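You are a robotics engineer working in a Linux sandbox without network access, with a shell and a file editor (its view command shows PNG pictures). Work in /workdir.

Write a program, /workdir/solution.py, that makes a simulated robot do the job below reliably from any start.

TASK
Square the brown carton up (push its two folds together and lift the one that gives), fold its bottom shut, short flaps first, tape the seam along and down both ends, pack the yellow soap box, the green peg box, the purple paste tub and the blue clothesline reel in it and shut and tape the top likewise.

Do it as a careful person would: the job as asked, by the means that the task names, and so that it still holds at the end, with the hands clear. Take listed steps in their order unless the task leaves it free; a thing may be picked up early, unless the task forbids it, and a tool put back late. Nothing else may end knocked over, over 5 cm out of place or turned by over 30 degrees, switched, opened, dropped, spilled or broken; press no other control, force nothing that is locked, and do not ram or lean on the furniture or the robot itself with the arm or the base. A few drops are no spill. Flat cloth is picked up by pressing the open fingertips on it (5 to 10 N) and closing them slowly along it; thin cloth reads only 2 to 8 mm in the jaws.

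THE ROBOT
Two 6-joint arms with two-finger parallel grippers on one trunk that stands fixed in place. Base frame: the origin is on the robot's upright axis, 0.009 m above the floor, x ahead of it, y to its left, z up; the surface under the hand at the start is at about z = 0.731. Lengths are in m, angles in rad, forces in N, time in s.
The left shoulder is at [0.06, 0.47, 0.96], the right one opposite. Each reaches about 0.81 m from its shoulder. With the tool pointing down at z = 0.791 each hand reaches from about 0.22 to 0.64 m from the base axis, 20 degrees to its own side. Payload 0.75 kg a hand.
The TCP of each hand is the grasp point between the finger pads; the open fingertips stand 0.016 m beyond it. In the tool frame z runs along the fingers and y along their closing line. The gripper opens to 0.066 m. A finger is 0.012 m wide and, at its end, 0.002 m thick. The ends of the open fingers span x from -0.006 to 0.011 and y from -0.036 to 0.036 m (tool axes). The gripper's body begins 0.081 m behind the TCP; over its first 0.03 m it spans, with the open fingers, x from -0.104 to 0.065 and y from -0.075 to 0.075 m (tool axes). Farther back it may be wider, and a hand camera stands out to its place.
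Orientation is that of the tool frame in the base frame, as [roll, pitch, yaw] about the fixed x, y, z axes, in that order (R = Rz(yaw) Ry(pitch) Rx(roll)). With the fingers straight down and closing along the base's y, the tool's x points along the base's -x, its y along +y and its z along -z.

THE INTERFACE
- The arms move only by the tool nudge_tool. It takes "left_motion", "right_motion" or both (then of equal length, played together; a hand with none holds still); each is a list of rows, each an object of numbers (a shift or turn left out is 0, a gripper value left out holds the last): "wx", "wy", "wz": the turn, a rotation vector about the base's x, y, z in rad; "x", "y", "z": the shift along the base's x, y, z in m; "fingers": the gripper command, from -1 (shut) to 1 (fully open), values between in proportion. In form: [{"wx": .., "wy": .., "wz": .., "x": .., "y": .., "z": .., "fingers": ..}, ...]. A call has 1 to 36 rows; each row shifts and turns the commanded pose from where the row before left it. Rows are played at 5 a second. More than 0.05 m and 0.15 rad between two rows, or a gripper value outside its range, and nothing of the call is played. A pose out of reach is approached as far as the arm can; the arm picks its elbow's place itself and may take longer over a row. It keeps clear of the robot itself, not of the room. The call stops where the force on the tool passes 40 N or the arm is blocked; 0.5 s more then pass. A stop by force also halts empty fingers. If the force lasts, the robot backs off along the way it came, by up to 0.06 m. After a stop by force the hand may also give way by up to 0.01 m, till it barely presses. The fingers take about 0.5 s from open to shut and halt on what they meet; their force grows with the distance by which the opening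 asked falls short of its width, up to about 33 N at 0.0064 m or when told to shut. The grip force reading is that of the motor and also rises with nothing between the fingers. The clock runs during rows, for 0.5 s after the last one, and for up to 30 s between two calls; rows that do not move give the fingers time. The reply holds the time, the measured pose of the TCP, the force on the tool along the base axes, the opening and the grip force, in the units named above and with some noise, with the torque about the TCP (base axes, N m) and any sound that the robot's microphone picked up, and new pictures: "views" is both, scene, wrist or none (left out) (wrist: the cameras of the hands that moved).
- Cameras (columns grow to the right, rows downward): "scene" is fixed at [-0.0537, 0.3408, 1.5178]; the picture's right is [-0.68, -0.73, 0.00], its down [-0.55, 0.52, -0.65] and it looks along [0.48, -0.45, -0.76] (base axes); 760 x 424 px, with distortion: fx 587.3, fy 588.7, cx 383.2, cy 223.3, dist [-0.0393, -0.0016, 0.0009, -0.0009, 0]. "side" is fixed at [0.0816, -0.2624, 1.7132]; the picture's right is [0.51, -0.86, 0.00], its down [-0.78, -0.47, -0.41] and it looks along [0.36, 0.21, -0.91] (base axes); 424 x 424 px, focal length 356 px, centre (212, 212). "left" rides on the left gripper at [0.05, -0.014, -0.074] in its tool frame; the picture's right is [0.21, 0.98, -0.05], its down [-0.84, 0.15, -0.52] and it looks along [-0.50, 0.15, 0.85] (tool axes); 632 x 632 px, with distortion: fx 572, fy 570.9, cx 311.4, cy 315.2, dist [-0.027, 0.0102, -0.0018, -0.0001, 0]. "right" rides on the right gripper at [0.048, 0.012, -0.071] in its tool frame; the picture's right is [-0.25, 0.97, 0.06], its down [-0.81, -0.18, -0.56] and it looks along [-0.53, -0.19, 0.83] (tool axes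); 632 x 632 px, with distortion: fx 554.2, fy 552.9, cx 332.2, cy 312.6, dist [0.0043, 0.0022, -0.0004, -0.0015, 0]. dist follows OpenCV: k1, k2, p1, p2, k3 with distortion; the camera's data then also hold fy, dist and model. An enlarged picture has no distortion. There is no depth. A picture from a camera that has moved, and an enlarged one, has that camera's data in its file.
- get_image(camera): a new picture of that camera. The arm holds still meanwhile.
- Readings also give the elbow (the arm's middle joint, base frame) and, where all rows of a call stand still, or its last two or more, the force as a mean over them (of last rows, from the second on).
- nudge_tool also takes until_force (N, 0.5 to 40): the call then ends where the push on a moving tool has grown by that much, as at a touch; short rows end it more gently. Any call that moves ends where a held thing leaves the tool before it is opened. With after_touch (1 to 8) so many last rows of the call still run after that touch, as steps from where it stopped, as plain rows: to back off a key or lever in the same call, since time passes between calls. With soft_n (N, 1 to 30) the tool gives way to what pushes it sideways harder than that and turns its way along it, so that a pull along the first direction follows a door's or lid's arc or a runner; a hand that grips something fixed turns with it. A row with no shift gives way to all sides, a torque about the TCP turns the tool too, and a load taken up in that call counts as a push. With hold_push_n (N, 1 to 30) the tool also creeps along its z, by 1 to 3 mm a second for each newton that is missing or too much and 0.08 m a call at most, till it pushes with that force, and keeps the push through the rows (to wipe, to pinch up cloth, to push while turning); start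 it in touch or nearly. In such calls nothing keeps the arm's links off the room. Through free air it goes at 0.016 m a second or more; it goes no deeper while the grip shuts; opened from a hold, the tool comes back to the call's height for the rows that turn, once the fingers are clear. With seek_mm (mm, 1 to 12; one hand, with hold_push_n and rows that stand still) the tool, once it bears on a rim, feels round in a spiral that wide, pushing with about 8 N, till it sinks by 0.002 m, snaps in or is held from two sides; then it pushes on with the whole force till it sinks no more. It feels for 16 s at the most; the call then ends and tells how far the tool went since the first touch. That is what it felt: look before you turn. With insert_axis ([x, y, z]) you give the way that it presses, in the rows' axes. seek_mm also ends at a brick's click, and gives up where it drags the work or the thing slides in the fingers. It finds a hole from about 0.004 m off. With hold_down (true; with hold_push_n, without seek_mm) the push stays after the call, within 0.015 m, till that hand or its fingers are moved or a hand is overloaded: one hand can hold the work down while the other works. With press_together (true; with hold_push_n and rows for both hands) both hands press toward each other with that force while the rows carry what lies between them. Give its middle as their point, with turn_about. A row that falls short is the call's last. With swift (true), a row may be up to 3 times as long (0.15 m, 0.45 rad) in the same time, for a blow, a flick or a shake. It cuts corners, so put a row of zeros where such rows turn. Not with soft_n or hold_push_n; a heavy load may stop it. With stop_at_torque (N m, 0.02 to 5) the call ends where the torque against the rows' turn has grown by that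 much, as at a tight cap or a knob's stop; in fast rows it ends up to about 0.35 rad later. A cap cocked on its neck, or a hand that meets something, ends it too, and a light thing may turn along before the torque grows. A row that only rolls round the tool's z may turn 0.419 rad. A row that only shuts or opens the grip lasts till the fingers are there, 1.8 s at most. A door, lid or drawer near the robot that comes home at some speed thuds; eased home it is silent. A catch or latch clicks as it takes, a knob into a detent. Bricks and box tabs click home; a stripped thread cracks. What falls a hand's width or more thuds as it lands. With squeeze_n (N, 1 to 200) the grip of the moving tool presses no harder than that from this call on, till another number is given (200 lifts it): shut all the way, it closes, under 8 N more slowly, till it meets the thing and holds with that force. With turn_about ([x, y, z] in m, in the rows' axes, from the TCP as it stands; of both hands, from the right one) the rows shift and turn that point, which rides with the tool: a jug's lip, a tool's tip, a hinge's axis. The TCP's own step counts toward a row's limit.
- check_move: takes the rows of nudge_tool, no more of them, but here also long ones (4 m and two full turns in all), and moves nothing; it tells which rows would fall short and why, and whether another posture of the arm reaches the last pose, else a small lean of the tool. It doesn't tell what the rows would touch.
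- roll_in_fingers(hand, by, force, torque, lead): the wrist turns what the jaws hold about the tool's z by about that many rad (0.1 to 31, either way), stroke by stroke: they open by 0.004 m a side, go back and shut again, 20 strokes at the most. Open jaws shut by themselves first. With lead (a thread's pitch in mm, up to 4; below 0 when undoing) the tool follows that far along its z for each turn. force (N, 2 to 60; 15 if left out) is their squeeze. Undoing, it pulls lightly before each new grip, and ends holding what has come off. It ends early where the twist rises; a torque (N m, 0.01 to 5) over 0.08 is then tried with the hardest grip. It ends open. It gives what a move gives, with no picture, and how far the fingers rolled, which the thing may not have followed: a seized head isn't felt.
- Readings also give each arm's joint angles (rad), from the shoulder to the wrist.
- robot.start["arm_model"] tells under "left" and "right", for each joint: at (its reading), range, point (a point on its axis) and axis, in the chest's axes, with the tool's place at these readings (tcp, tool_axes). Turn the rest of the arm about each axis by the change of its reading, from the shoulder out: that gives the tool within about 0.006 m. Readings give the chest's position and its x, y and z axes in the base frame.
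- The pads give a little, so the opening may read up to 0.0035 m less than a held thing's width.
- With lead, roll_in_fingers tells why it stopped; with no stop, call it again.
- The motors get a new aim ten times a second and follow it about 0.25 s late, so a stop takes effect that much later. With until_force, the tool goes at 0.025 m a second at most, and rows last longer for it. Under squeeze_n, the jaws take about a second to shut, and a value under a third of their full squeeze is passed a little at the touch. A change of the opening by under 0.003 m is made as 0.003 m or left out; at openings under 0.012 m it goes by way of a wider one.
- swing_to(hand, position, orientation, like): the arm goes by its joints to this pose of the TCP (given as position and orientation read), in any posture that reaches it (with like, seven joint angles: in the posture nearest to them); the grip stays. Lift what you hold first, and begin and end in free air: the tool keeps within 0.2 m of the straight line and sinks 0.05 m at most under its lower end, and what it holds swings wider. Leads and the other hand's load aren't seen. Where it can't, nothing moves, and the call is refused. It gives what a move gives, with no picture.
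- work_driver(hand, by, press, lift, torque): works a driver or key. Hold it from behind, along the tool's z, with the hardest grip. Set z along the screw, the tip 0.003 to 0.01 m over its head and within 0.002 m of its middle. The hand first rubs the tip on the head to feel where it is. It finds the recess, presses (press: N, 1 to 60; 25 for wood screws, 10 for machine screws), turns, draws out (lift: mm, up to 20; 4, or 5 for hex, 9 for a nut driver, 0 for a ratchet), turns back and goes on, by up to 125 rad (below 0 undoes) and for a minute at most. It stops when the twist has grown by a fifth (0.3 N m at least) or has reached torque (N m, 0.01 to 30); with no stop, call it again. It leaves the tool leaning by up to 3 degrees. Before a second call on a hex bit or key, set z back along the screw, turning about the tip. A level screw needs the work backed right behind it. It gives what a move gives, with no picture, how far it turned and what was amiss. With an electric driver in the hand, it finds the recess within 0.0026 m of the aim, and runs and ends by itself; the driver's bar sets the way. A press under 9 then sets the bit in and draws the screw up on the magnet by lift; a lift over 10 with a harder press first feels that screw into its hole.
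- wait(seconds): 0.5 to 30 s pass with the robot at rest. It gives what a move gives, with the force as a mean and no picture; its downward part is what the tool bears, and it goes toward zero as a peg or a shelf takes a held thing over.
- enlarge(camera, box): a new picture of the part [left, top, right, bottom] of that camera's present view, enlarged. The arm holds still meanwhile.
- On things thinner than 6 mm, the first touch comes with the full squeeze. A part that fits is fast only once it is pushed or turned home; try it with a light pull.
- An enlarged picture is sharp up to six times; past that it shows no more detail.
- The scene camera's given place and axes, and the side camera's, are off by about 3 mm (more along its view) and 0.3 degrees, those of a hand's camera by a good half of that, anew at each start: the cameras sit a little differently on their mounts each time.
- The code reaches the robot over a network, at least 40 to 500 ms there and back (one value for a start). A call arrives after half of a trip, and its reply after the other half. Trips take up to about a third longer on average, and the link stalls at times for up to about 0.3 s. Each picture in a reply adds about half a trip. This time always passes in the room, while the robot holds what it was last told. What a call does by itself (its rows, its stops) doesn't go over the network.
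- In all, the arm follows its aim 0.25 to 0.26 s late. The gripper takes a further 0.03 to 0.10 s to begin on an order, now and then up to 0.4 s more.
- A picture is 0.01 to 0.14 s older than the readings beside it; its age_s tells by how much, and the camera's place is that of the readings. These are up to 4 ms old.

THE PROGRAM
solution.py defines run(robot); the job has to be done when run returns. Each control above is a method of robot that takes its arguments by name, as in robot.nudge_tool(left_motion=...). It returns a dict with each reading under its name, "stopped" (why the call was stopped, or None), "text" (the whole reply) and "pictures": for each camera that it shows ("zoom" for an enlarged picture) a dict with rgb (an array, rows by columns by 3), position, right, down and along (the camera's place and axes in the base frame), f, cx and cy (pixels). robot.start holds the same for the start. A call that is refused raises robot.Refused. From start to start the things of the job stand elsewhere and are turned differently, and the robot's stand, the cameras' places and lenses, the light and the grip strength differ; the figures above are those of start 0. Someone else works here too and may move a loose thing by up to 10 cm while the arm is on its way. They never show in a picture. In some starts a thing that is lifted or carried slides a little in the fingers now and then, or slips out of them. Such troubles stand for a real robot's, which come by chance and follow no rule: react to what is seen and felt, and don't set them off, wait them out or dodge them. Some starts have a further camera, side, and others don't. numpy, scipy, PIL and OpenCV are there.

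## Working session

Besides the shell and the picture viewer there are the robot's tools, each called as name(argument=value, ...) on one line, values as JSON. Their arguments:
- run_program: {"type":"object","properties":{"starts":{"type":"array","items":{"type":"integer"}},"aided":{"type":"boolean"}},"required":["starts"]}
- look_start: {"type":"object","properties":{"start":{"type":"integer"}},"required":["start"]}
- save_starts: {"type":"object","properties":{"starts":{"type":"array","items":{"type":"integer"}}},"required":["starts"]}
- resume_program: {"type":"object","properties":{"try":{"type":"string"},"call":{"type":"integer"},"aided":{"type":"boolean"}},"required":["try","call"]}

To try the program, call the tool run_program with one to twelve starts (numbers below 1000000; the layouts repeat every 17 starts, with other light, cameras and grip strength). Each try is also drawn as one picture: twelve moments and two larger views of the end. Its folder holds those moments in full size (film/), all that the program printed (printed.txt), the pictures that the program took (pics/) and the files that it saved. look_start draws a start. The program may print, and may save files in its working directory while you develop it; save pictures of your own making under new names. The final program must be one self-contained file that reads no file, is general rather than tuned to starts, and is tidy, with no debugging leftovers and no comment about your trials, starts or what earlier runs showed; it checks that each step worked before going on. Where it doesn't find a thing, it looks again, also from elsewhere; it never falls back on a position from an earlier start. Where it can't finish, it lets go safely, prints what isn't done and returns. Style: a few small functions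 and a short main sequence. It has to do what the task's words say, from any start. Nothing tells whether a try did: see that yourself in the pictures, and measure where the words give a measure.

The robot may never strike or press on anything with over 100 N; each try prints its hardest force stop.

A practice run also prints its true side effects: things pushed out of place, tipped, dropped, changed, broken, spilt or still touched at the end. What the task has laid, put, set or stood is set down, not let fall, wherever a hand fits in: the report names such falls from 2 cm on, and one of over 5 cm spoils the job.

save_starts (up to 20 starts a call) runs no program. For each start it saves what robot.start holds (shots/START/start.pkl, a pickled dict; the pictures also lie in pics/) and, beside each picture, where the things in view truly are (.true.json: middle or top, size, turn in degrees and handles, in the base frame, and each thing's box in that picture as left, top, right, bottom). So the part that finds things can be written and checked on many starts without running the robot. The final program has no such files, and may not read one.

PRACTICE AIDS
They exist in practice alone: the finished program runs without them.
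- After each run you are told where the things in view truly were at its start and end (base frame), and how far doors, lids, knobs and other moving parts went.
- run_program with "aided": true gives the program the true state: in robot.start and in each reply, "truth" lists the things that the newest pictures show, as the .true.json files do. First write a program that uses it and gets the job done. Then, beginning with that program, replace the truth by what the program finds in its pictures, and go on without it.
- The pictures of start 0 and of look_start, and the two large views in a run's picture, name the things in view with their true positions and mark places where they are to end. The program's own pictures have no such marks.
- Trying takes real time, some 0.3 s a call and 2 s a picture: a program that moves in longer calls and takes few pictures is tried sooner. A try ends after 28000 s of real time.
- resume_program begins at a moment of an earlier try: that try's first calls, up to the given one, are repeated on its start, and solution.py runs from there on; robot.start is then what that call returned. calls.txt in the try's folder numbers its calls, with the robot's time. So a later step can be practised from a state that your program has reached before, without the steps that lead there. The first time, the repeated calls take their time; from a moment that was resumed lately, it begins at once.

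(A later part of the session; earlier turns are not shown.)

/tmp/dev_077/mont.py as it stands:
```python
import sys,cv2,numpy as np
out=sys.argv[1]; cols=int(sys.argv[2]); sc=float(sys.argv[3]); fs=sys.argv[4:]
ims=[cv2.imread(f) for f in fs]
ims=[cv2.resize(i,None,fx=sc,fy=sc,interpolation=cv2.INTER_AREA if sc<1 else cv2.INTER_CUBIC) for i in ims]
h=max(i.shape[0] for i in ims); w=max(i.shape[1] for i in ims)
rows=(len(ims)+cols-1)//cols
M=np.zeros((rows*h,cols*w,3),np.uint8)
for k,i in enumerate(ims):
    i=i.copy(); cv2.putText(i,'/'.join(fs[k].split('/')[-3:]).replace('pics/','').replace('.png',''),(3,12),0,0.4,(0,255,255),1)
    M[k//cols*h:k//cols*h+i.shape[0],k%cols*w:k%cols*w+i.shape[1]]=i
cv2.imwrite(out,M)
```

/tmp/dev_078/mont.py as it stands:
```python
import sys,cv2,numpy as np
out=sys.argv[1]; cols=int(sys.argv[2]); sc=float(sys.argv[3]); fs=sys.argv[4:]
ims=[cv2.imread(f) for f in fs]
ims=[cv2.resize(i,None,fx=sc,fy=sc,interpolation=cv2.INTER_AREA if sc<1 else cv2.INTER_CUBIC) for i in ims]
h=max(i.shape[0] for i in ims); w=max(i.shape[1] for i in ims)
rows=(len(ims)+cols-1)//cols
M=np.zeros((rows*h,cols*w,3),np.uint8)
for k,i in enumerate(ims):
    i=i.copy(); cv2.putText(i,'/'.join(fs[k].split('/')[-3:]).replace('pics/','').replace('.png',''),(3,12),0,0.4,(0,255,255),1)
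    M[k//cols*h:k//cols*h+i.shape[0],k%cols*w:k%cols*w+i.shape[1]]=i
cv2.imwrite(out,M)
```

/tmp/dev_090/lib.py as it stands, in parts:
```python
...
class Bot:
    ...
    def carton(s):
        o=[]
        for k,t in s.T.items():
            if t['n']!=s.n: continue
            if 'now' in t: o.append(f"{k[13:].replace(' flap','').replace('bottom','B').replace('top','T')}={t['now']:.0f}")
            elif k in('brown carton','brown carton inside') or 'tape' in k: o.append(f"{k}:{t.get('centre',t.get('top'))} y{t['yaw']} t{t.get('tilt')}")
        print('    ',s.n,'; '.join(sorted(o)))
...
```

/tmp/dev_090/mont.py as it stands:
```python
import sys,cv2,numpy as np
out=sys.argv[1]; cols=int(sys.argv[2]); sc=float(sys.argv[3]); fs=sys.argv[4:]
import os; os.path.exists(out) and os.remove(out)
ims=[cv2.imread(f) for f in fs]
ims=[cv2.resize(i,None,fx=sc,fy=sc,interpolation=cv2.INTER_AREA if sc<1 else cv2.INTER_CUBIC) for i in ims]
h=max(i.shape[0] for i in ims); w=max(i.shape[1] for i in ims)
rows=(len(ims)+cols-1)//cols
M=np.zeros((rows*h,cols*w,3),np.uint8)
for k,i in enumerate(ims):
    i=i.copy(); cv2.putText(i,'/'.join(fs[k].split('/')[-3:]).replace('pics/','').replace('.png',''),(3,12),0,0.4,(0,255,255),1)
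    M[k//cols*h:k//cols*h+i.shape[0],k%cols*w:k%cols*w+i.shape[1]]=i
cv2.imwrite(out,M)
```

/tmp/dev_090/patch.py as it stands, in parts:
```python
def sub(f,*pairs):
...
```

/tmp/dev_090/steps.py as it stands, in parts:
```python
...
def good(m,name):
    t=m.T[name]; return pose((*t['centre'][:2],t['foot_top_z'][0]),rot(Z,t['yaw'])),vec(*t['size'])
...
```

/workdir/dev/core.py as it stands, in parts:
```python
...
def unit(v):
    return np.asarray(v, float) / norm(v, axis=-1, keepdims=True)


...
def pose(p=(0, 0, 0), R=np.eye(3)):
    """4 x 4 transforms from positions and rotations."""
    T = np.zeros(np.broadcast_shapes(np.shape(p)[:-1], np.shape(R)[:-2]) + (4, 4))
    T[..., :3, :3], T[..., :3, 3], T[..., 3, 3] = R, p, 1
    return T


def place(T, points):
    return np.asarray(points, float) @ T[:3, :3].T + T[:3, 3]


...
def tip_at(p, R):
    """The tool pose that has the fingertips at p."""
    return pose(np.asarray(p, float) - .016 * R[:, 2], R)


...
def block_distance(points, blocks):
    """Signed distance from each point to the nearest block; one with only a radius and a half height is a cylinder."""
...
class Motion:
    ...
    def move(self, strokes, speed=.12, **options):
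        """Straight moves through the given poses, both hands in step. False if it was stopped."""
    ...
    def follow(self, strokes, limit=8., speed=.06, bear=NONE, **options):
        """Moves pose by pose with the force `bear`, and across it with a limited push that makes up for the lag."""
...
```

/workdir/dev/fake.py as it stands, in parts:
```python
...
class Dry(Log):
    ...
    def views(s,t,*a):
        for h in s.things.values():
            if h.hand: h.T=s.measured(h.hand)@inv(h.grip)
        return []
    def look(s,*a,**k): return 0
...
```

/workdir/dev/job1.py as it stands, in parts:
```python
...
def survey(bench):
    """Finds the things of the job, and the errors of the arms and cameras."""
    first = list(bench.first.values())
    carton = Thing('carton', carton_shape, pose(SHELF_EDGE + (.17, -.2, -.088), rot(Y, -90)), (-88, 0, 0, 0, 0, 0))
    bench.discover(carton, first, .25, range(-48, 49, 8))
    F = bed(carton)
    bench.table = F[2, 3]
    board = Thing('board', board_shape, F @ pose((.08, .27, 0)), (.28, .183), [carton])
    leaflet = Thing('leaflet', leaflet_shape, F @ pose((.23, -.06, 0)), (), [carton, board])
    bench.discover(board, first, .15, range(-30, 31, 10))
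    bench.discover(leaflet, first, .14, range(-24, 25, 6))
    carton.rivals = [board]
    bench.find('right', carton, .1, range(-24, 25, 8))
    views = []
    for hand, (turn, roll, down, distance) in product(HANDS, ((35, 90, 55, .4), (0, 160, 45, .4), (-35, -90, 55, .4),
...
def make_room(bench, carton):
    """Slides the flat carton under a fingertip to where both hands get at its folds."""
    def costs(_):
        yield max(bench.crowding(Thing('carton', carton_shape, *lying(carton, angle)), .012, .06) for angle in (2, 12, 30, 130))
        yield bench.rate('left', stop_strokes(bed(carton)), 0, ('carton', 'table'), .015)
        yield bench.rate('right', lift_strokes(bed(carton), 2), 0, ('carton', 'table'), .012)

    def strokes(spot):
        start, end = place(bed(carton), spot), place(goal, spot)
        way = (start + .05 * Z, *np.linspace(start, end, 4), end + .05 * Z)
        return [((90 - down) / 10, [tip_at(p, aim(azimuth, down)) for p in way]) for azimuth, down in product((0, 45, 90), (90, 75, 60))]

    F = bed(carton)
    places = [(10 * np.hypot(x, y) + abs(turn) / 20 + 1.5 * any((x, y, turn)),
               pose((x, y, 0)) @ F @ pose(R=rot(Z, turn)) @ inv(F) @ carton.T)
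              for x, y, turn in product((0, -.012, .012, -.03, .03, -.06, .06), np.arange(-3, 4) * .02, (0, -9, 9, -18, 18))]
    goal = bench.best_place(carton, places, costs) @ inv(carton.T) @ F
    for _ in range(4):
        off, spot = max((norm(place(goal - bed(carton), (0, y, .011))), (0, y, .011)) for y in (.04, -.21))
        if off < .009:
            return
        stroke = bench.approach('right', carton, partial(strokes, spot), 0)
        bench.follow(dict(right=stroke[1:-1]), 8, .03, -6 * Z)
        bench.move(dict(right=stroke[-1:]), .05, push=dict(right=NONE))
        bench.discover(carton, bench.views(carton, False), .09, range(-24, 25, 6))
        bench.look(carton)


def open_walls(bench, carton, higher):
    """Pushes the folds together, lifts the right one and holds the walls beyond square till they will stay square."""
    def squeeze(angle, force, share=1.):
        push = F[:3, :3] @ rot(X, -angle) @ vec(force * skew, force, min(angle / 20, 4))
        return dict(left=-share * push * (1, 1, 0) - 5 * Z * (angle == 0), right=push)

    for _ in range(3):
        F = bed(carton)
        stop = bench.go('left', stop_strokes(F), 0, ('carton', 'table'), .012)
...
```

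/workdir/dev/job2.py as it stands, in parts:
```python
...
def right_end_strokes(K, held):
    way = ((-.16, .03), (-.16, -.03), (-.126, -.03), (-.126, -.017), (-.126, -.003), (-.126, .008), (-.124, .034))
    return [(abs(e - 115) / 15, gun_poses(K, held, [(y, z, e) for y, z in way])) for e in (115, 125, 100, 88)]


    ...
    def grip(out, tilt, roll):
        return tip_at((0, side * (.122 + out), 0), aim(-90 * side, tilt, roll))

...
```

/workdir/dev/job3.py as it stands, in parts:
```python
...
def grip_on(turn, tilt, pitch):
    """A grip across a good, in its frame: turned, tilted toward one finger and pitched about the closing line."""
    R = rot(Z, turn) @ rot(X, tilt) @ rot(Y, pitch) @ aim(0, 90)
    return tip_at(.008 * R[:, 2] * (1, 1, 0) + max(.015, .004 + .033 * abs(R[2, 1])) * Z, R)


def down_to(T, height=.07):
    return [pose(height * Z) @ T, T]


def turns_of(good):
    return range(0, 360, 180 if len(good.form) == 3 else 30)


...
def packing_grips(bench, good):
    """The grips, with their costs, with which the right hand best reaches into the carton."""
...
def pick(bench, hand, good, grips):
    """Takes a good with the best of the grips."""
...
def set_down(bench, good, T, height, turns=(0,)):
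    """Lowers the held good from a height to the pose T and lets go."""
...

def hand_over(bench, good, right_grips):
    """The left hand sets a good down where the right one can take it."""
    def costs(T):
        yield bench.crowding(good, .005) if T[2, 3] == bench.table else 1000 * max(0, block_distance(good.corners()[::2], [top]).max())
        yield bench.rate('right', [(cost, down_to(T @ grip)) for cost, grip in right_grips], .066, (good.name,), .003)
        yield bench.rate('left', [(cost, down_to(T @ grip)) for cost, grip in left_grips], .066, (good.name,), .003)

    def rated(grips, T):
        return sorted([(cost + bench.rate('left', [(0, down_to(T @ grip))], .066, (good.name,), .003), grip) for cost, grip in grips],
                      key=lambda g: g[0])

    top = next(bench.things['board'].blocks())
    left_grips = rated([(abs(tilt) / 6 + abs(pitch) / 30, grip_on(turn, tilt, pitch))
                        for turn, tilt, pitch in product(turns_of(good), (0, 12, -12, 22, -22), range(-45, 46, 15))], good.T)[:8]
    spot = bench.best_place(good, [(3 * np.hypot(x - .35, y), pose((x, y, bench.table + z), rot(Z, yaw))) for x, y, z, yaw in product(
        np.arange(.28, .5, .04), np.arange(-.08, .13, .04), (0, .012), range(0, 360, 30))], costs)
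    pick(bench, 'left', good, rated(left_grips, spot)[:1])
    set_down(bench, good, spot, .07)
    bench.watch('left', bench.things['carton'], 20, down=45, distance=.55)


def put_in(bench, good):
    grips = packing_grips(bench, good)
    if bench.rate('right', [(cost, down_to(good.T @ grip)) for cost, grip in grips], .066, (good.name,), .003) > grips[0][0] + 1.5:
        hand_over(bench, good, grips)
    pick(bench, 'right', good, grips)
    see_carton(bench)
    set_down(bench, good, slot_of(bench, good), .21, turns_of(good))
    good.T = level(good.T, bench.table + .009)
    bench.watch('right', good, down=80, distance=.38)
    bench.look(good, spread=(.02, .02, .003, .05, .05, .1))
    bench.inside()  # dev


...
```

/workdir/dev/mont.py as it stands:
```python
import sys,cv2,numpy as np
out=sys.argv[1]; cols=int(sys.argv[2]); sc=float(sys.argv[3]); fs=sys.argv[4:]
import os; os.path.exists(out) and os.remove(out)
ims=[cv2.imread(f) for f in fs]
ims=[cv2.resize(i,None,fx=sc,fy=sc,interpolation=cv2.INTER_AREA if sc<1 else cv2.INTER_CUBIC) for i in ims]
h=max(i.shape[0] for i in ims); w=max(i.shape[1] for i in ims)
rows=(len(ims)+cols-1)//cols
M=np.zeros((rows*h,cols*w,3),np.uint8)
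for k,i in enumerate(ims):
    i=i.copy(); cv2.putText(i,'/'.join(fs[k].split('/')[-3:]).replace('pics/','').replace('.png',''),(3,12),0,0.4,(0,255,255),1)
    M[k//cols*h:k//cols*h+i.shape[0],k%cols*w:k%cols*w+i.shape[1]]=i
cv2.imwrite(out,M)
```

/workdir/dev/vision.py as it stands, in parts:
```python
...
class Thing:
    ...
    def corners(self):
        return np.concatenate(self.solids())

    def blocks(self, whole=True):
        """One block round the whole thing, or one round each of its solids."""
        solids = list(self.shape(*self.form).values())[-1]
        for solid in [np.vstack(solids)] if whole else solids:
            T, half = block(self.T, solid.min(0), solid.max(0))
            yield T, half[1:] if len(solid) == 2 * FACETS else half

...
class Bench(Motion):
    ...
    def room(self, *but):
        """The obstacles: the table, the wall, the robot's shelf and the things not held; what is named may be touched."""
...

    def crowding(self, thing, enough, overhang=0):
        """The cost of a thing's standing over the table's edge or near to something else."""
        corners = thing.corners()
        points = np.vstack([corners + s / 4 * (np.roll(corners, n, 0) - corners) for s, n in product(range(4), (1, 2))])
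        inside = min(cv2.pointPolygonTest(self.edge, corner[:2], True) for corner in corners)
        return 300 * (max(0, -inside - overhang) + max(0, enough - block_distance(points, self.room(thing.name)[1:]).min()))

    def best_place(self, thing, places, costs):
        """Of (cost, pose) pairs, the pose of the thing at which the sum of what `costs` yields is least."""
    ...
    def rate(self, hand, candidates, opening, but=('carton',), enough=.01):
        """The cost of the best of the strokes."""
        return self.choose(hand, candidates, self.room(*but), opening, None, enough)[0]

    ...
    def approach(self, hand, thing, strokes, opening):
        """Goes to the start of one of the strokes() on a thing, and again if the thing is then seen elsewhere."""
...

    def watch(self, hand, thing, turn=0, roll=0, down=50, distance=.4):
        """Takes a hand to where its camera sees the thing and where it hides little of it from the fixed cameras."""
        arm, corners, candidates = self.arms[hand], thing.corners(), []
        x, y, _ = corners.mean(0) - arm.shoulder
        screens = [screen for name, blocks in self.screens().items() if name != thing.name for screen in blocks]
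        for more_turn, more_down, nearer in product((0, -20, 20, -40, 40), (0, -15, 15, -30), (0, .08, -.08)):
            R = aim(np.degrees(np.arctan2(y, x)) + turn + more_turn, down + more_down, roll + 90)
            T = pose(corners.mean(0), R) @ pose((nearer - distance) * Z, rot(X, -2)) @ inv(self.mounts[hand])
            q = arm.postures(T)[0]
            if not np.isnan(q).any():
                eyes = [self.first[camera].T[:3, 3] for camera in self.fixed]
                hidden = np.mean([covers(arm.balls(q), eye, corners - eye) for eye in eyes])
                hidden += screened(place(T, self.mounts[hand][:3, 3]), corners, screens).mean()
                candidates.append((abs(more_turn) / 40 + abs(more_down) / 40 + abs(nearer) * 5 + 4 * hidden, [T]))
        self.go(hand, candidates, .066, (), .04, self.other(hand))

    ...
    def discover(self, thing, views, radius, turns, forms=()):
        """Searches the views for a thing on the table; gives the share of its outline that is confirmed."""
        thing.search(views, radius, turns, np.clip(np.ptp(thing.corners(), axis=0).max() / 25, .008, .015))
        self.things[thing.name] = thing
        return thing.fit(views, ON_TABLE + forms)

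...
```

View /workdir/runs/095_start17/film.png

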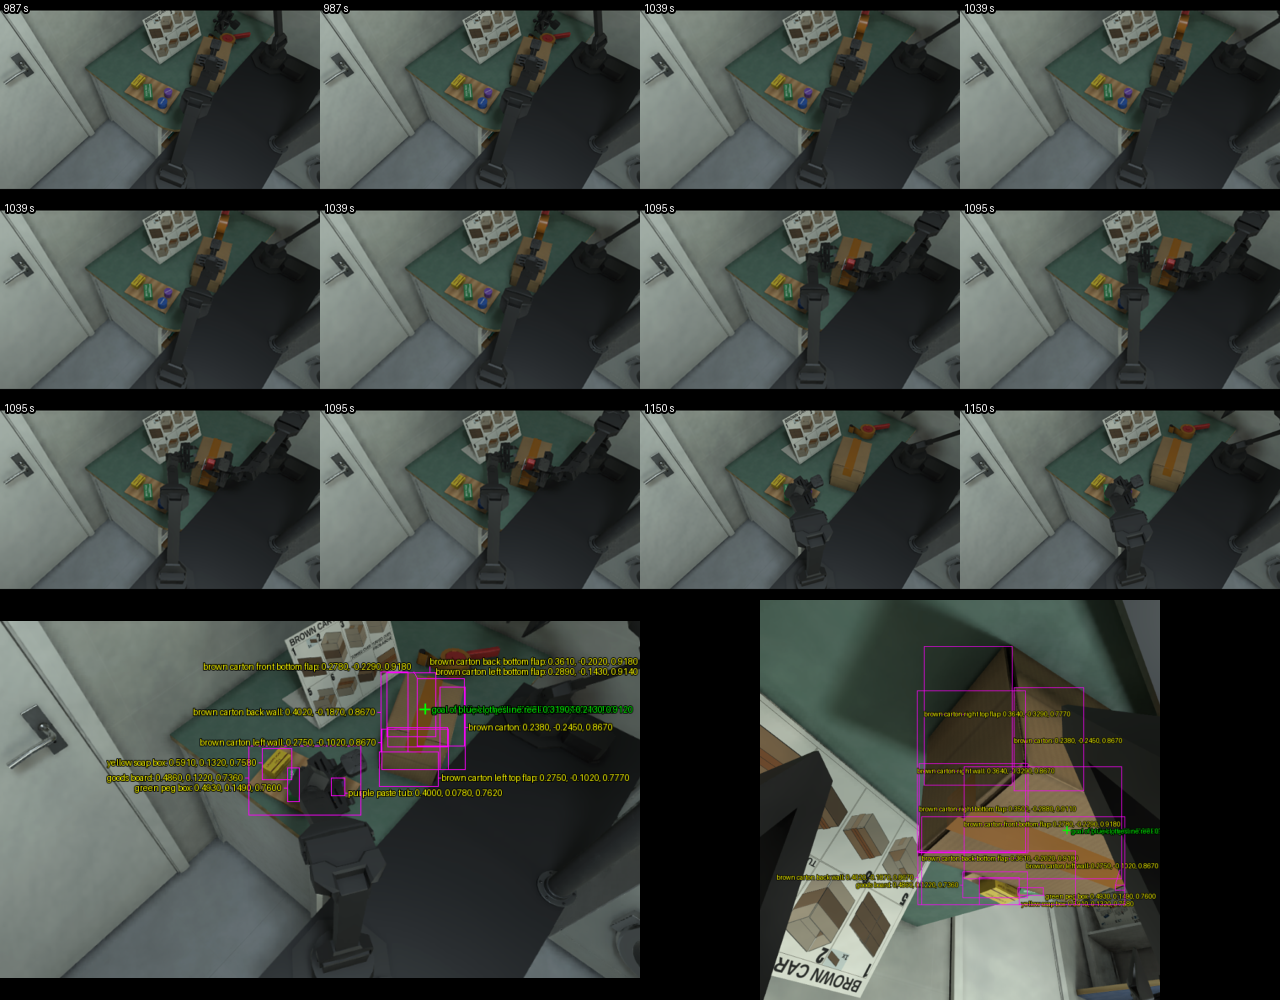

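```bash
cd /workdir; ls runs/095_start17/pics | tail -20; cat dev/pic.py | head -30; cat dev/log.py
```

```text
518_left.json
518_left.png
519_right.json
519_right.png
522_zoom.json
522_zoom.png
523_zoom.json
523_zoom.png
524_left.json
524_left.png
525_right.json
525_right.png
526_zoom.json
526_zoom.png
527_zoom.json
527_zoom.png
528_left.json
528_left.png
529_right.json
529_right.png
"""pic.py out cols scale RUN:call ... : montage of the pictures taken at calls"""
import sys,glob,subprocess
def path(run,n):
    d=glob.glob(f'/workdir/runs/{run}')[0]; c=[int(l.split()[0]) for l in open(d+'/calls.txt') if 'get_image' in l or 'enlarge' in l]
    f=sorted([p for p in glob.glob(d+'/pics/*.png') if not p.split('/')[-1].startswith('000_')],key=lambda p:int(p.split('/')[-1].split('_')[0]))
    return f[c.index(int(n))]
if __name__=='__main__':
    subprocess.run(['python3','/workdir/dev/mont.py',*sys.argv[1:4],*[path(a.split(':')[0],n) for a in sys.argv[4:] for n in a.split(':')[1].split(',')]])
"""debug wrapper round Bench"""
import traceback,sys,pickle,os,glob,copy
from vis import *
np.set_printoptions(precision=3,suppress=True,linewidth=220)
NAMES={'soap box':'yellow soap box','peg box':'green peg box','paste tub':'purple paste tub','clothesline reel':'blue clothesline reel','gun':'red tape gun','board':'goods board','leaflet':'carton leaflet'}
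def yaw(T): return np.degrees(np.arctan2(-T[0,1],T[1,1]))
def mm(v): return '('+' '.join(f'{x*1e3:.0f}' for x in v)+')'
def deg(v): return mm(np.degrees(v)/1e3)
_fit=Thing.fit
def fit(t,views,*a,**k): t.before=(t.T,t.form,t.grip,a[:2]); t.q=_fit(t,views,*a,**k); LAST[:]=views; return t.q
VERB=0; DUMP=1; os.makedirs('/tmp/dump',exist_ok=True); Thing.hand=Thing.grip=Thing.home=Thing.backdrop=None; View.blocks={}; Thing.fit=fit; LAST=[]
class Log(Bench):
    heard=''
    def __init__(s,robot):
        s.n=s.moved=0; s.T={}; s.tiles=[]; s.upd(robot.start); Bench.__init__(s,robot)
    def upd(s,r):
        for t in r.get('truth') or []: s.T[t.get('name','carton leaflet')]=dict(t,n=s.n)
    def call(s,name,**k):
        r=Bench.call(s,name,**k); s.n+=1; s.upd(r)
        if name not in('get_image','enlarge'): s.moved=s.n
        known=('stops so far','t:','left_','right_','chest','left joints allow','right joints allow')
        ex=[l for l in r['text'].split('\n') if l and not l.startswith(known)] if name not in('get_image','enlarge') else []
        if ex: print(f'[{s.n}]',' / '.join(e.split('; the commanded')[0][:150] for e in ex).replace('heard: ',''),end=' ' if len(ex)==1 and 'heard' in ex[0] else '\n')
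        return r
    def err(s,name):
        th=s.things[name]; t=s.T.get(NAMES.get(name,'brown carton'))
        if not t: return '?'
        if name=='carton': K,f=s.true_carton(); return mm(th.T[:3,3]-K[:3,3])+f" r{deg(rotvec(th.T[:3,:3]@K[:3,:3].T))} "+' '.join(f'{a:.0f}/{b:.0f}' for a,b in zip(th.form,f))
        if name=='gun': a,b=th.T[:3,3]-t['handles'][0],place(th.T,(.0935,.0167,0))-t['centre']; return mm(a)+mm(a+(b-a)*2.5)
        c=np.vstack(sum(th.shape(*th.form).values(),[])); p=place(th.T,(c.min(0)+c.max(0))/2)
        return mm(p-t['centre'])+f" {(yaw(th.T)-t['yaw']+45)%90-45:.0f} "+(mm(np.sort(np.ptp(c,axis=0))-np.sort(t['size'])) if len(th.form) else '')
    def true_carton(s):
        nm=max(t['n'] for k,t in s.T.items() if k.startswith('brown'))
        T={k[13:]:t for k,t in s.T.items() if k.startswith('brown') and t['n']>=s.moved}
        a=s.a=next((180-T[k]['now'] if k[0]=='b' else T[k]['now'] for k in('back wall','left wall','right wall') if k in T),getattr(s,'a',2))
        d=.17*vec(0,-np.cos(np.radians(a)),np.sin(np.radians(a))); mid=dict(front=-d/2,back=d/2,left=.12*Y,right=-.12*Y); A=[];B=[]
        for w,c in mid.items():
            for e,sg in(('top',1),('bottom',-1)):
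                k=f'{w} {e} flap'
                if k in T: A.append(c+X*sg*(.0505 if w in('front','back') else .0465)); B.append(T[k]['pivot'])
        if '' in T: A.append(-d/2-.002*Z); B.append(T['']['centre'])
        if len(A)<3: return np.eye(4),np.zeros(5)
        A=np.array(A);B=np.array(B); R=Rotation.align_vectors(B-B.mean(0),A-A.mean(0))[0].as_matrix(); M=pose(B.mean(0)-R@A.mean(0),R)
        up=R[2,0]>.7; K=M@pose(R=rot(Y,90 if up else -90))@pose(.0505*Z)
        return K,[(a-90)*(-1 if up else 1)]+[T.get(f"{w} {'top' if up else 'bottom'} flap",{}).get('now',np.nan) for w in (('front','left','back','right') if up else ('back','left','front','right'))]
    def note(s,tag=''):
        s.call('get_image',camera=s.fixed[-1]); K,f=s.true_carton()
        print('  ',s.n,tag,mm(place(K,-.0505*Z)),f'y{yaw(K):.0f} t{deg(np.arcsin(K[2,:2]))}',*[f'{a:.0f}' for a in f],'lag',*[mm(rot(Z,-yaw(K))@s.lag(h)) for h in HANDS])
    def go(s,hand,c,*a,**k):
        r=Bench.go(s,hand,c,*a,**k)
        if VERB: i=[i for i,x in enumerate(c) if x[1] is r][0]; print('  ',s.n,'go',hand,i,'of',len(c),f'{c[i][0]:.1f}',deg(s.arms[hand].q))
        return r
    def play(s,paths,*a,**k):
        r=Bench.play(s,paths,*a,**k)
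        if VERB==3:
            if s.things['gun'].hand and s.arms['right'].push.any() and hasattr(s,'H') and place(inv(s.things['carton'].T)@s.tool('right')@inv(s.H),ROLLER)[1]>.11:
                s.roller(s.things['carton'].T); s.gunnote(); a=s.arms['right']; print('gaps',gap(a.balls(s.joints('right')),[],s.other('right')),gap(a.balls(s.joints('right')),s.room('carton')))
                sheet([overlay(v,[s.things['gun']],size=380,tag=f'{s.n} {v.camera}') for v in s.views(s.things['gun'])],3,f'g{s.n}.jpg')
        elif VERB>1 and 'gun' in s.things and s.things['gun'].hand: s.gunnote()
        elif VERB>1 and a and a[0] is not None: s.note(' '.join(h[0]+mm(s.force(h)/1e3) for h in paths))
        return r
    def gunnote(s):
        s.call('get_image',camera='right'); t=s.T['red tape gun']; H=s.measured('right'); h,c=place(inv(H),t['handles'][0]),place(inv(H),t['centre']); d=c-h; e=np.array(t['centre'])-t['handles'][0]
        print('  ',s.n,f"al{np.degrees(np.arctan2(d[2],d[0])):.0f} tw{np.degrees(np.arcsin(-d[1]/norm(d)))-10:.0f} el{np.degrees(np.arcsin(-e[2]/norm(e))):.0f} h{mm(h)} F{s.reply['right_finger_force']:.0f} w{s.width('right')*1e3:.1f}",mm(s.force('right')/1e3),'lag',mm(s.lag('right')),f"s{s.arms['right'].strain(s.arms['right'].q):.2f}")
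    def roller(s,K):
        s.call('get_image',camera='right'); t=s.T['red tape gun']; G=s.measured('right')@inv(s.H); h,c=place(inv(G),t['handles'][0]),place(inv(G),t['centre']); d=c-h-vec(.0936,.0165,0)
        D=pose(h,Rotation.from_rotvec((0,-d[2]/.0936,d[1]/.0936)).as_matrix()); print('  ',s.n,'roller',mm(place(inv(K)@G,ROLLER)),'true',mm(place(inv(K)@G@D,ROLLER)))
    def inside(s):
        K=s.true_carton()[0]; print('  ',*[k[:4]+mm(p)+f"t{t['tilt']}" for k in GOODS for t in [s.T[NAMES[k]]] for p in [place(inv(K),t['centre'])] if abs(p[1])<.13])
    def show(s,thing,tag):
        sheet([overlay(v,[thing],size=380,tag=f'{s.n} {v.camera}') for v in LAST[-4:]],4,f'look{s.n}.jpg')
        r=s.robot,s.first,s.reply; s.robot=s.first=None; s.reply={k:v for k,v in s.reply.items() if k!='pictures'}; DUMP and pickle.dump((s,thing,LAST),open(f'/tmp/dump/{os.path.basename(os.getcwd())}_{s.n}.pkl','wb')); s.robot,s.first,s.reply=r
        print('  ',s.n,tag,thing.name[:6],f'q{thing.q:.2f}',mm(thing.T[:2,3])+f'{yaw(thing.T):.0f}','err',s.err(thing.name))
    def look(s,thing,*a,**k):
        try: return Bench.look(s,thing,*a,**k)
        finally: s.show(thing,'look')
    def check_grip(s,thing,*a,**k):
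        s.H=H=Bench.check_grip(s,thing,*a,**k); s.show(thing,f'held{mm(H[:3,3])}a{np.degrees(np.arctan2(H[0,2],-H[2,2])):.0f} w{s.width(thing.hand)*1e3:.0f}'); return H
    def failed(s,e):
        for f in (sys.stdout,s.out): print('!!',s.n,e,[f'{f.name}:{f.lineno}' for f in traceback.extract_tb(e.__traceback__)[1:]],file=f)
    def save(s,stage):
        r=s.robot; s.robot=None; os.makedirs('st',exist_ok=True); pickle.dump((stage,s),open('st/'+'_'.join(f'{v:.4f}' for v in key(s.reply))+'.pkl','wb')); s.robot=r
def key(r): return np.r_[r['left_position'],r['right_position']]
def main(robot,stages,last=None,tries=3,verb=0):
    global VERB; VERB=verb
    from job3 import attempt
    out=sys.stdout; sys.stdout=open('log.txt','w',1); Log.out=out
    first=0
    if robot.start['t']>1:
        f=[f for f in sorted(glob.glob('/workdir/runs/*/st/*_*_*.pkl')) if np.abs(vec(*os.path.basename(f)[:-4].split('_'))-key(robot.start)).max()<.002][-1]; first,b=pickle.load(open(f,'rb')); b.robot=robot
    else: b=Log(robot)
    for i,(words,step) in list(enumerate(stages))[first:last]:
        if attempt(b,step,tries): print('FAILED',b.n,words); print('FAILED',b.n,words,file=out); return
        b.save(i+1); print(f'== {b.n} done:',words)
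        if i==0: print('  ',*[k[:3]+b.err(k)+f'q{t.q:.1f}' for k,t in b.things.items()])
Log.walls=[]
```

```bash
cd /workdir; P=runs/095_start17/pics; python3 dev/mont.py pics/m.png 2 0.9 $P/524_left.png $P/525_right.png $P/518_left.png $P/519_right.png; rm -rf /tmp/dump/08[0-7]* ; du -sh /tmp/dump; ls /tmp/dump | sed 's/_[0-9]*.pkl//' | sort | uniq -c
```

```text
8.2G	/tmp/dump
     43 088_start17
     90 088_start20
     97 088_start21
     75 088_start22
     39 088_start23
     93 088_start24
     74 088_start25
     22 088_start26
      9 089_start24
      4 091_start26
     10 091_start28
      2 091_start29
     13 091_start30
      8 093_start26
     13 093_start28
     17 093_start29
     13 093_start30
     11 094_start17
     11 095_start17
```

View /workdir/pics/m.png

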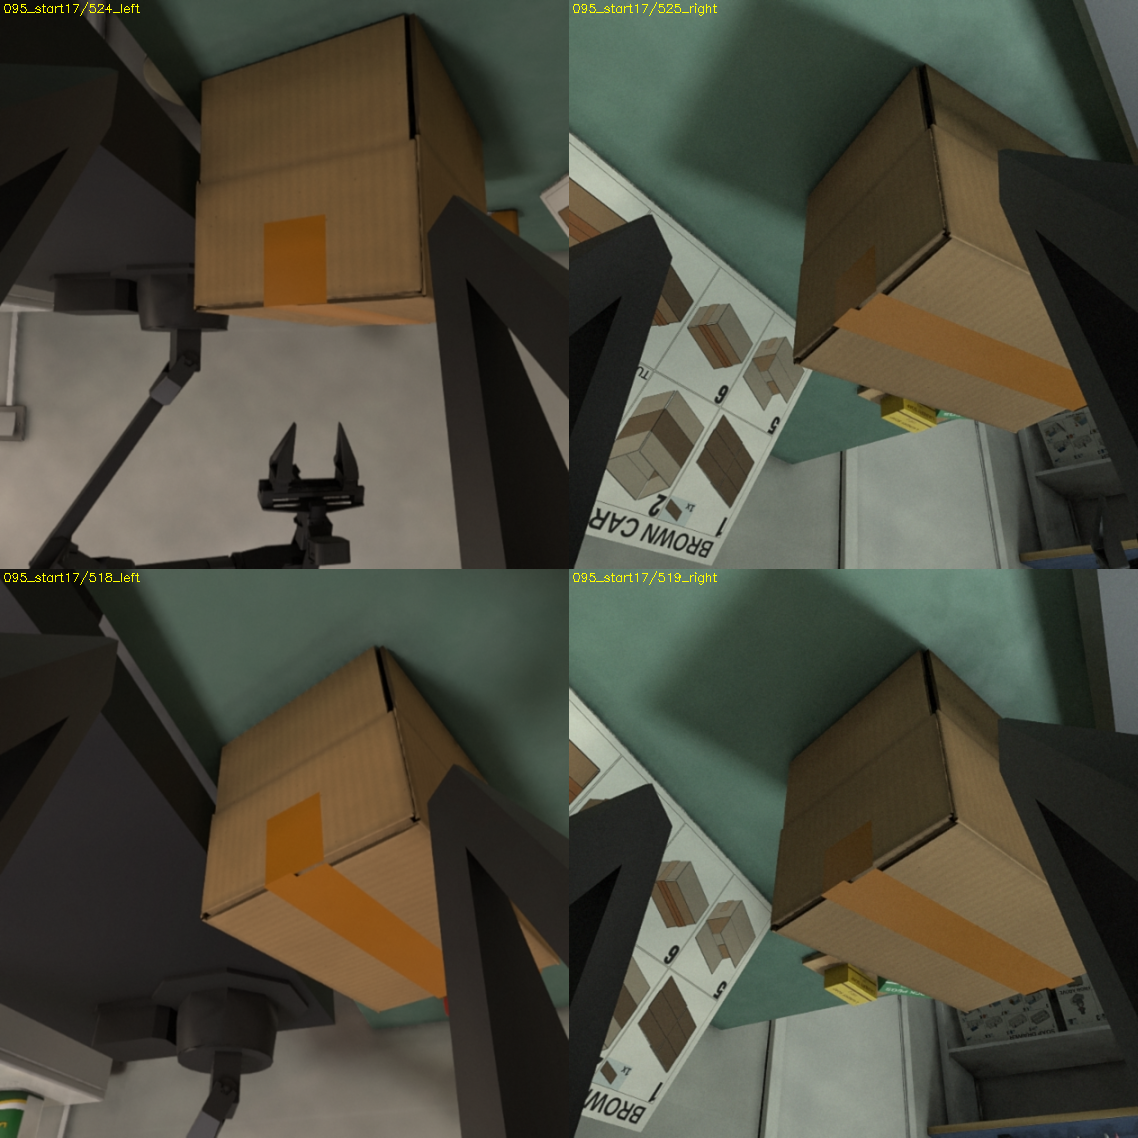

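```bash
cd /workdir; for s in 21 22 24 25; do grep -E "tint|tape " runs/088_start$s/log.txt | cut -c1-150; done
```

```text
   tint 60 59 59 59 60 59 59 61 59 60 60 60 60 59 59 60 61 61 61 33 34 36 48 47 47
   tint 59 58 58 58 58 59 58 59 59 58 59 60 59 59 60 60 60 61 61 29 30 33 45 46 44
   tint 71 67 68 67 66 66 64 66 65 65 66 65 65 65 65 64 65 62 60 51 50 48 75 76 14
   tint 68 66 67 67 67 67 66 65 65 64 66 66 66 69 68 67 64 66 65 44 48 46 87 87 88
   tint 48 48 46 47 47 48 47 49 46 44 46 50 48 45 46 47 45 45 45 46 51 51 54 54 55
   tint 46 46 48 48 47 46 49 47 47 48 47 46 48 45 45 44 45 46 44 50 49 51 0 0 30
!! 865 the tape has a gap ['tape_top:382', 'tape:282', 'check_tape:269']
   tint 48 46 47 47 47 46 43 48 48 48 47 45 46 45 45 46 44 45 46 48 55 56 0 0 28
!! 986 the tape has a gap ['tape_top:382', 'tape:282', 'check_tape:269']
   tint 47 48 47 48 47 48 48 47 46 46 48 47 46 45 45 46 44 46 46 49 54 54 55 53 53
   tint 57 58 57 56 55 55 55 55 55 55 54 55 55 54 55 56 56 51 24 73 70 79 66 67 66
   tint 57 57 57 57 56 55 55 56 54 54 54 55 55 55 56 57 58 58 58 72 78 35 63 61 61
```

```bash
cd /workdir/dev; cat patch.py; cat fake.py | cut -c1-220; cat t6.py | cut -c1-220
```

```text
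def sub(f,*pairs):
    f='/workdir/dev/'+f+'.py'; s=open(f).read()
    for a,b in zip(pairs[::2],pairs[1::2]):
        if isinstance(a,tuple):
            assert s.count(a[0])==1,(f,a[0],s.count(a[0])); i=s.index(a[0]); j=s.index(a[1],i+1) if a[1] else len(s); s=s[:i]+b+s[j:]
        else:
            assert s.count(a)==1,(f,a,s.count(a)); s=s.replace(a,b)
    open(f,'w').write(s)
"""kinematic stand-in for the robot, and a Bench that knows the truth"""
from log import *
class Fake:
    class Refused(Exception): pass
    def __init__(s,n):
        s.n=n; s.start=pickle.load(open(f'/workdir/shots/{n}/start.pkl','rb')); s.a={h:Arm(h) for h in HANDS}
        for h,a in s.a.items(): q=np.delete(s.start[h+'_joint angles'],2)*a.signs; a.q=q-a.droop(q); a.sent=a.tool()
        s.r=dict(s.start,text='',stopped=None)
GUNS={1:(302,101,55),2:(347,110,-28),3:(318,108,42),6:(327,143,-30),8:(315,132,0),9:(350,165,-55),10:(350,170,0),14:(320,88,20),15:(333,128,45),16:(325,132,-3)}
class Dry(Log):
    def __init__(s,robot):
        Log.__init__(s,robot); n=robot.n%17; T=pickle.load(open('/workdir/dev/layouts.pkl','rb'))[n]; c=T['brown carton']; s.table=zt=c['foot_top_z'][0]
        F=pose((*c['centre'][:2],zt),rot(Z,c['yaw']+90)); at=lambda t,z,turn=0: pose((*t['centre'][:2],z),rot(Z,t['yaw']+turn))
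        add=lambda *a: s.things.update({a[0]:Thing(*a)})
        add('carton',carton_shape,F@pose((-.0505,-.085,.007),rot(Y,-90)),(-88,0,0,0,0,0))
        t=T.get('goods board',dict(centre=(.53,.18),yaw=85,size=(.19,.28))); add('board',board_shape,at(t,zt,90),t['size'][1::-1])
        t=T.get('carton leaflet'); add('leaflet',leaflet_shape,at(t,zt,(t['yaw']+180)%180-90-t['yaw'])@pose(-.0965*X) if t else F@pose((.21,-.08,0)))
        t=T.get('red tape gun')
        if t: add('gun',gun_shape,pose(t['handles'][0],rot(Z,t['yaw'])))
        else: u,v,a=GUNS[n]; add('gun',gun_shape,pose((.05+(263-v)/333,(155-u)/333,zt+.029),rot(Z,a))@pose((-.125,-.025,0)))
        for k,(shape,size) in GOODS.items():
            t=T.get(NAMES[k]) or dict(centre=place(s.things['board'].T,(-.1,.05,0)),yaw=0,size=size); add(k,shape,at(t,zt+.012),t['size'][-len(size):])
        s.walls=[block(F,(-1,-1.2,-1),(1,min(-.74,place(inv(F),s.things['gun'].corners())[:,1].min()-.15),2))]
        s.edge=cv2.convexHull(np.float32(np.vstack([t.corners() for t in s.things.values()]+[place(F,[(0,-.8,0),(.5,-.8,0),(.5,.3,0),(-.13,.3,0)])])[:,:2]))
    def joints(s,h): return Log.joints(s,h) if s.arms[h].q is None else s.arms[h].q
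    def width(s,h): return s.arms[h].opening or (.022 if s.tool(h)[1,3]<-.35 else .052)
    def call(s,name,**k): s.heard='rip'; return s.robot.r
    def views(s,t,*a):
        for h in s.things.values():
            if h.hand: h.T=s.measured(h.hand)@inv(h.grip)
        return []
    def look(s,*a,**k): return 0
    def find(s,*a,**k): pass
    def note(s,*a): pass
    def inside(s,*a): pass
    def roller(s,*a): pass
    def show(s,*a): pass
Thing.fit=lambda *a,**k: 1
import job2; job2.check_tape=lambda b: b.watch('right',b.things['carton'])
Thing.search=lambda *a,**k: 1
Thing.fit=lambda t,*a,**k: (len(a)>3 and a[3](np.zeros(6))) or 1-(abs(t.form[0])/999 if len(t.form) else 0)
def saved(run,stage):
    for f in glob.glob(f'/workdir/runs/{run}/st/*.pkl'):
        k,b=pickle.load(open(f,'rb'))
        if k==stage: b.__class__=Dry; b.robot=Fake(int(run.split('start')[1])%17); return b
from fake import *
from job3 import *
import sys,traceback,time
for n in map(int,sys.argv[1:]):
    b=Dry(Fake(n)); t=time.time(); print(n,end='')
    try:
        for _,f in STEPS[1:]: f(b)
    except Failed as e: print('FAILED',e,[f'{f.name}:{f.lineno}' for f in traceback.extract_tb(e.__traceback__)[1:]])
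    print('   ',round(time.time()-t),'s')
```

```bash
cd /workdir/dev; cat > p.py <<'E'
from patch import sub
sub('job2',
"    way = ((-.16, .03), (-.16, -.03), (-.126, -.03), (-.126, -.017), (-.126, -.003), (-.126, .008), (-.124, .034))",
"    way = [(-.16, .03), (-.16, -.041)] + [(-.126, z) for z in (-.041, -.025, -.008, .008)] + [(-.124, .034)]")
sub('vision',
"    def crowding(self, thing, enough, overhang=0):","    def crowding(self, thing, enough, overhang=0, but=()):",
"self.room(thing.name)[1:]).min()))","self.room(thing.name, *but)[1:]).min()))",
"    def watch(self, hand,",
'''    def drag(self, hand, thing, spot, end, force):
        """Presses the fingertips on a spot of a thing, given in its frame, and slides that spot to the point `end`."""
        def strokes():
            start = place(thing.T, spot)
            way = (start + .05 * Z, *np.linspace(start, end, 4), end + .05 * Z)
            return [((90 - down) / 10, [tip_at(p, aim(-self.arms[hand].side * azimuth, down)) for p in way])
                    for azimuth, down in product((0, 25, 50, 90), (90, 75, 60, 45))]

        stroke = self.approach(hand, thing, strokes, 0)
        self.follow({hand: stroke[1:-1]}, 8, .03, -force * Z)
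        self.move({hand: stroke[-1:]}, .05, push={hand: NONE})
        self.discover(thing, self.views(thing, False), .09, range(-24, 25, 6))
        self.look(thing)

    def watch(self, hand,''')
sub('job1',
("    def strokes(spot):","    F = bed(carton)\n    places"),"",
("    goal = bench.best_place(carton, places, costs) @","def open_walls"),
'''    goal, spots = bench.best_place(carton, places, costs), place(inv(carton.T) @ F, [(0, .04, .011), (0, -.21, .011)])
    for _ in range(4):
        offs = norm(place(goal - carton.T, spots), axis=1)
        if offs.max() < .009:
            return
        bench.drag('right', carton, spots[offs.argmax()], place(goal, spots[offs.argmax()]), 6)


''')
sub('job3',
("def hand_over","    pick(bench, 'right', good, grips)"),
'''def fetching_grips(good):
    return [(abs(tilt) / 6 + abs(pitch) / 30, grip_on(turn, tilt, pitch))
            for turn, tilt, pitch in product(turns_of(good), (0, 12, -12, 22, -22), range(-45, 46, 15))]


def grip_cost(bench, hand, good, grips, T):
    """The cost of the best of the grips if the good stands at T."""
    return bench.rate(hand, [(cost, down_to(T @ grip)) for cost, grip in grips], .066, (good.name,), .003)


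def hand_over(bench, good):
    """The left hand sets a good down where the right one can take it."""
    def costs(T):
        raised = T[2, 3] > bench.table
        yield bench.crowding(good, .008, but=('board',) * int(raised)) + 1000 * raised * block_distance(good.corners()[::2], board).max()
        yield grip_cost(bench, 'right', good, right_grips, T)
        yield grip_cost(bench, 'left', good, left_grips, T)

    def rated(grips, T):
        return sorted([(grip_cost(bench, 'left', good, [grip], T), grip[1]) for grip in grips], key=lambda g: g[0])

    board = list(bench.things['board'].blocks())
    left_grips, right_grips = rated(fetching_grips(good), good.T)[:8], packing_grips(bench, good)
    spot = bench.best_place(good, [(3 * np.hypot(x - .35, y), pose((x, y, bench.table + z), rot(Z, yaw))) for x, y, z, yaw in product(
        np.arange(.28, .5, .04), np.arange(-.08, .13, .04), (0, .012), range(0, 360, 30))], costs)
    pick(bench, 'left', good, rated(left_grips, spot)[:1])
    set_down(bench, good, spot, .07)
    bench.watch('left', bench.things['carton'], 20, down=45, distance=.55)


def draw_near(bench, good):
    """Slides a good that is hard to take toward the left arm, after setting aside what is in its way."""
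    def hard():
        print('   hard', good.name[:4], round(grip_cost(bench, 'left', good, fetching_grips(good), good.T), 1))  # dev
        return grip_cost(bench, 'left', good, fetching_grips(good), good.T) > 4

    for _ in range(3):
        top = place(good.T, good.form[-1] * Z)
        end = top + .045 * unit((bench.arms['left'].shoulder - top) * (1, 1, 0))
        for other in map(bench.things.get, GOODS):
            if other is not good and block_distance(end, other.blocks()) < .04 and hard():
                hand_over(bench, other)
        if not hard():
            return
        bench.drag('left', good, good.form[-1] * Z, end, 4)


def put_in(bench, good):
    grips = packing_grips(bench, good)
    if grip_cost(bench, 'right', good, grips, good.T) > grips[0][0] + 1.5:
        draw_near(bench, good)
        hand_over(bench, good)
''')
E
python3 p.py; timeout 570 ./d 6 10 11 12 13 15 0 9
```

```text
6 carton [357 -77] -4 .8 [0 .7 .1]
carton [350 -250] 15 3.2 [0 .7 .1 0 0 .2 .1 .1 .1 .1 1.1 .1 0]
 gun [390 -576] -30 5.2 [0 2.8 1.7]
 carton [390 -190] 25 3.7 [0 .1 1.5 .3 .1 .3 0 .9 .1 .1 .2]
 hard soap 10.1
 peg bo [360 40] -150 3.9 [0 1.6 2.2]
 hard soap 9.0
 hard soap 9.0
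 hard soap 9.0
 soap b [320 120] -90 12.5 [0 2.9 9.3]
 hard past .0
 paste [320 40] 60 1.2 [0 1 .1]
 hard clot .1
 clothe [320 40] 120 1.1 [0 .9 .1]
 77 s
11 carton [357 -346] -4 7.8 [0 4.6 1.1]
carton [370 -270] 15 8.4 [0.2 .1 .1 0 0 3.5 .1 0 1 .1 2.1 .1 0]
 gun [356 -627] -35 2.8 [0 .6 2.2]
 carton [370 -250] 15 7.3 [3.9 .1 .1 .1 .1 .1 1.3 1.1 .1 .1 .1]
 hard soap 4.0
 hard soap 4.0
 soap b [400 40] -90 12.8 [5.1 3.1 4.5]
 hard peg 1.1
 hard peg 1.1
 peg bo [480 0] 90 4.6 [0 3.1 1.1]
 93 s
13 carton [306 -178] 8 7.3 [1.4 3.3 1]
 park right -9 square_up open_walls
carton [330 -230] 20 3.3 [0 .4 .1 0 0 .8 .1 0 .3 .1 .6 .1 0]
 park right 9 <module> fold_shut
 gun [344 -545] -55 2.0 [0 .6 .9]
 carton [390 -230] 20 2.2 [0 .1 .1 .1 .1 .1 .5 .8 .1 .1 .1]
 hard soap .1
 soap b [360 0] 30 1.9 [0 1.7 .2]
 hard peg .1
 peg bo [360 0] 180 1.6 [0 1.5 .1]
 hard past .1
 paste [360 0] 60 1.5 [0 1.4 .1]
 hard clot .0
 clothe [360 0] 30 1.0 [0 .9 .1]
 83 s
0 carton [281 -221] 2 4.0 [0.2 .9 1.1]
 park right -24 square_up open_walls
carton [350 -250] 15 2.3 [0 .5 .1 0 0 .5 .1 .1 .1 .1 .2 .1 .1]
 gun [426 -759] 55 1.5 [0 .6 .2]
 carton [390 -190] 25 3.0 [0 .1 .1 .2 .1 .8 .4 .9 .1 .1 .1]
 hard soap 2.1
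 hard soap 2.1
 soap b [320 0] -30 3.9 [0 1.7 2.2]
 hard peg .1
 peg bo [280 80] -60 2.1 [0 1.6 .2]
 hard clot .1
 clothe [320 0] 90 1.1 [0 .9 .1]
 52 s
10 carton [370 -284] 11 3.9 [0 1.2 .1]
carton [350 -250] 15 2.7 [0 .8 .1 0 0 .1 .1 0 .1 .1 .6 .1 0]
 gun [254 -661] 0 1.8 [0 .6 .8]
 carton [390 -230] 20 2.2 [0 .1 .1 .1 .1 .1 .5 .8 .1 .1 .1]
 park left -58 pick approach
 hard peg .0
 peg bo [360 80] 30 1.9 [0 1.5 .1]
 hard past .0
 hard past .0
 paste [320 40] 0 1.7 [0 1.4 .1]
 hard clot .0
 clothe [320 40] 120 1.1 [0 .9 .1]
 99 s
12 carton [293 -330] 2 5.9 [0 3 1]
 park right -11 square_up open_walls
carton [350 -250] 15 3.1 [0 .7 0 0 0 .3 .1 0 0 .9 .2 .1 0]
 park left -26 stand_up approach
 park right -49 <module> fold_shut
 gun [171 -687] 5 .8 [0 .6 .2]
 carton [330 -250] 15 9.7 [0 5.2 .1 .1 .1 .1 1.6 .8 1 .1 .1]
 hard soap 1.6
 soap b [280 40] 90 3.7 [0 1.8 1.7]
 hard past .5
 paste [360 0] 120 2.1 [0 1.5 .6]
 53 s
15 carton [290 -245] -3 3.4 [0 1.5 .1]
 park right -25 square_up open_walls
carton [350 -250] 15 2.2 [0 .7 .1 0 0 .2 .1 0 0 .1 .2 .1 0]
 gun [385 -791] 45 1.5 [0 .6 .2]
 carton [390 -230] 20 2.4 [0 .1 .1 .1 .1 .1 .7 .8 .1 .1 .1]
 park left -65 pick approach
 hard peg 2.7
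 peg bo [360 80] -150 4.6 [0 1.6 2.8]
 hard past .0
 hard past .0
 paste [320 40] 0 1.7 [0 1.5 .1]
 hard clot .0
 clothe [320 40] -150 1.1 [0 .9 .1]
 80 s
9 carton [335 -258] 2 5.1 [0.1 1.6 1]
carton [350 -250] 15 2.7 [0 .7 .1 0 0 .2 .1 .1 0 .1 .6 .1 0]
 gun [252 -548] -55 2.0 [0 .6 1.1]
 carton [390 -190] 25 2.3 [0 .1 .1 .3 .1 .2 .1 .9 .1 .1 .2]
 hard soap .6
 soap b [280 -40] 90 4.2 [1.5 1.7 .7]
 hard peg .0
 hard peg .0
 peg bo [440 40] -150 5.2 [0 4.7 .2]
 hard past .0
 paste [400 40] 60 1.8 [0 1.6 .1]
 64 s
```

```bash
cd /workdir/dev; cat > p.py <<'E'
from patch import sub
sub('vision',
"        self.discover(thing, self.views(thing, False), .09, range(-24, 25, 6))",
"        thing.T = pose(end - place(thing.T, spot)) @ thing.T\n        self.discover(thing, self.views(thing, False), .08, range(-30, 31, 6))")
E
python3 p.py; ./stub None 2 0; rm /tmp/dump/09[1-4]* /tmp/dump/088_start2[0126]*
```

```text
(no output)
```

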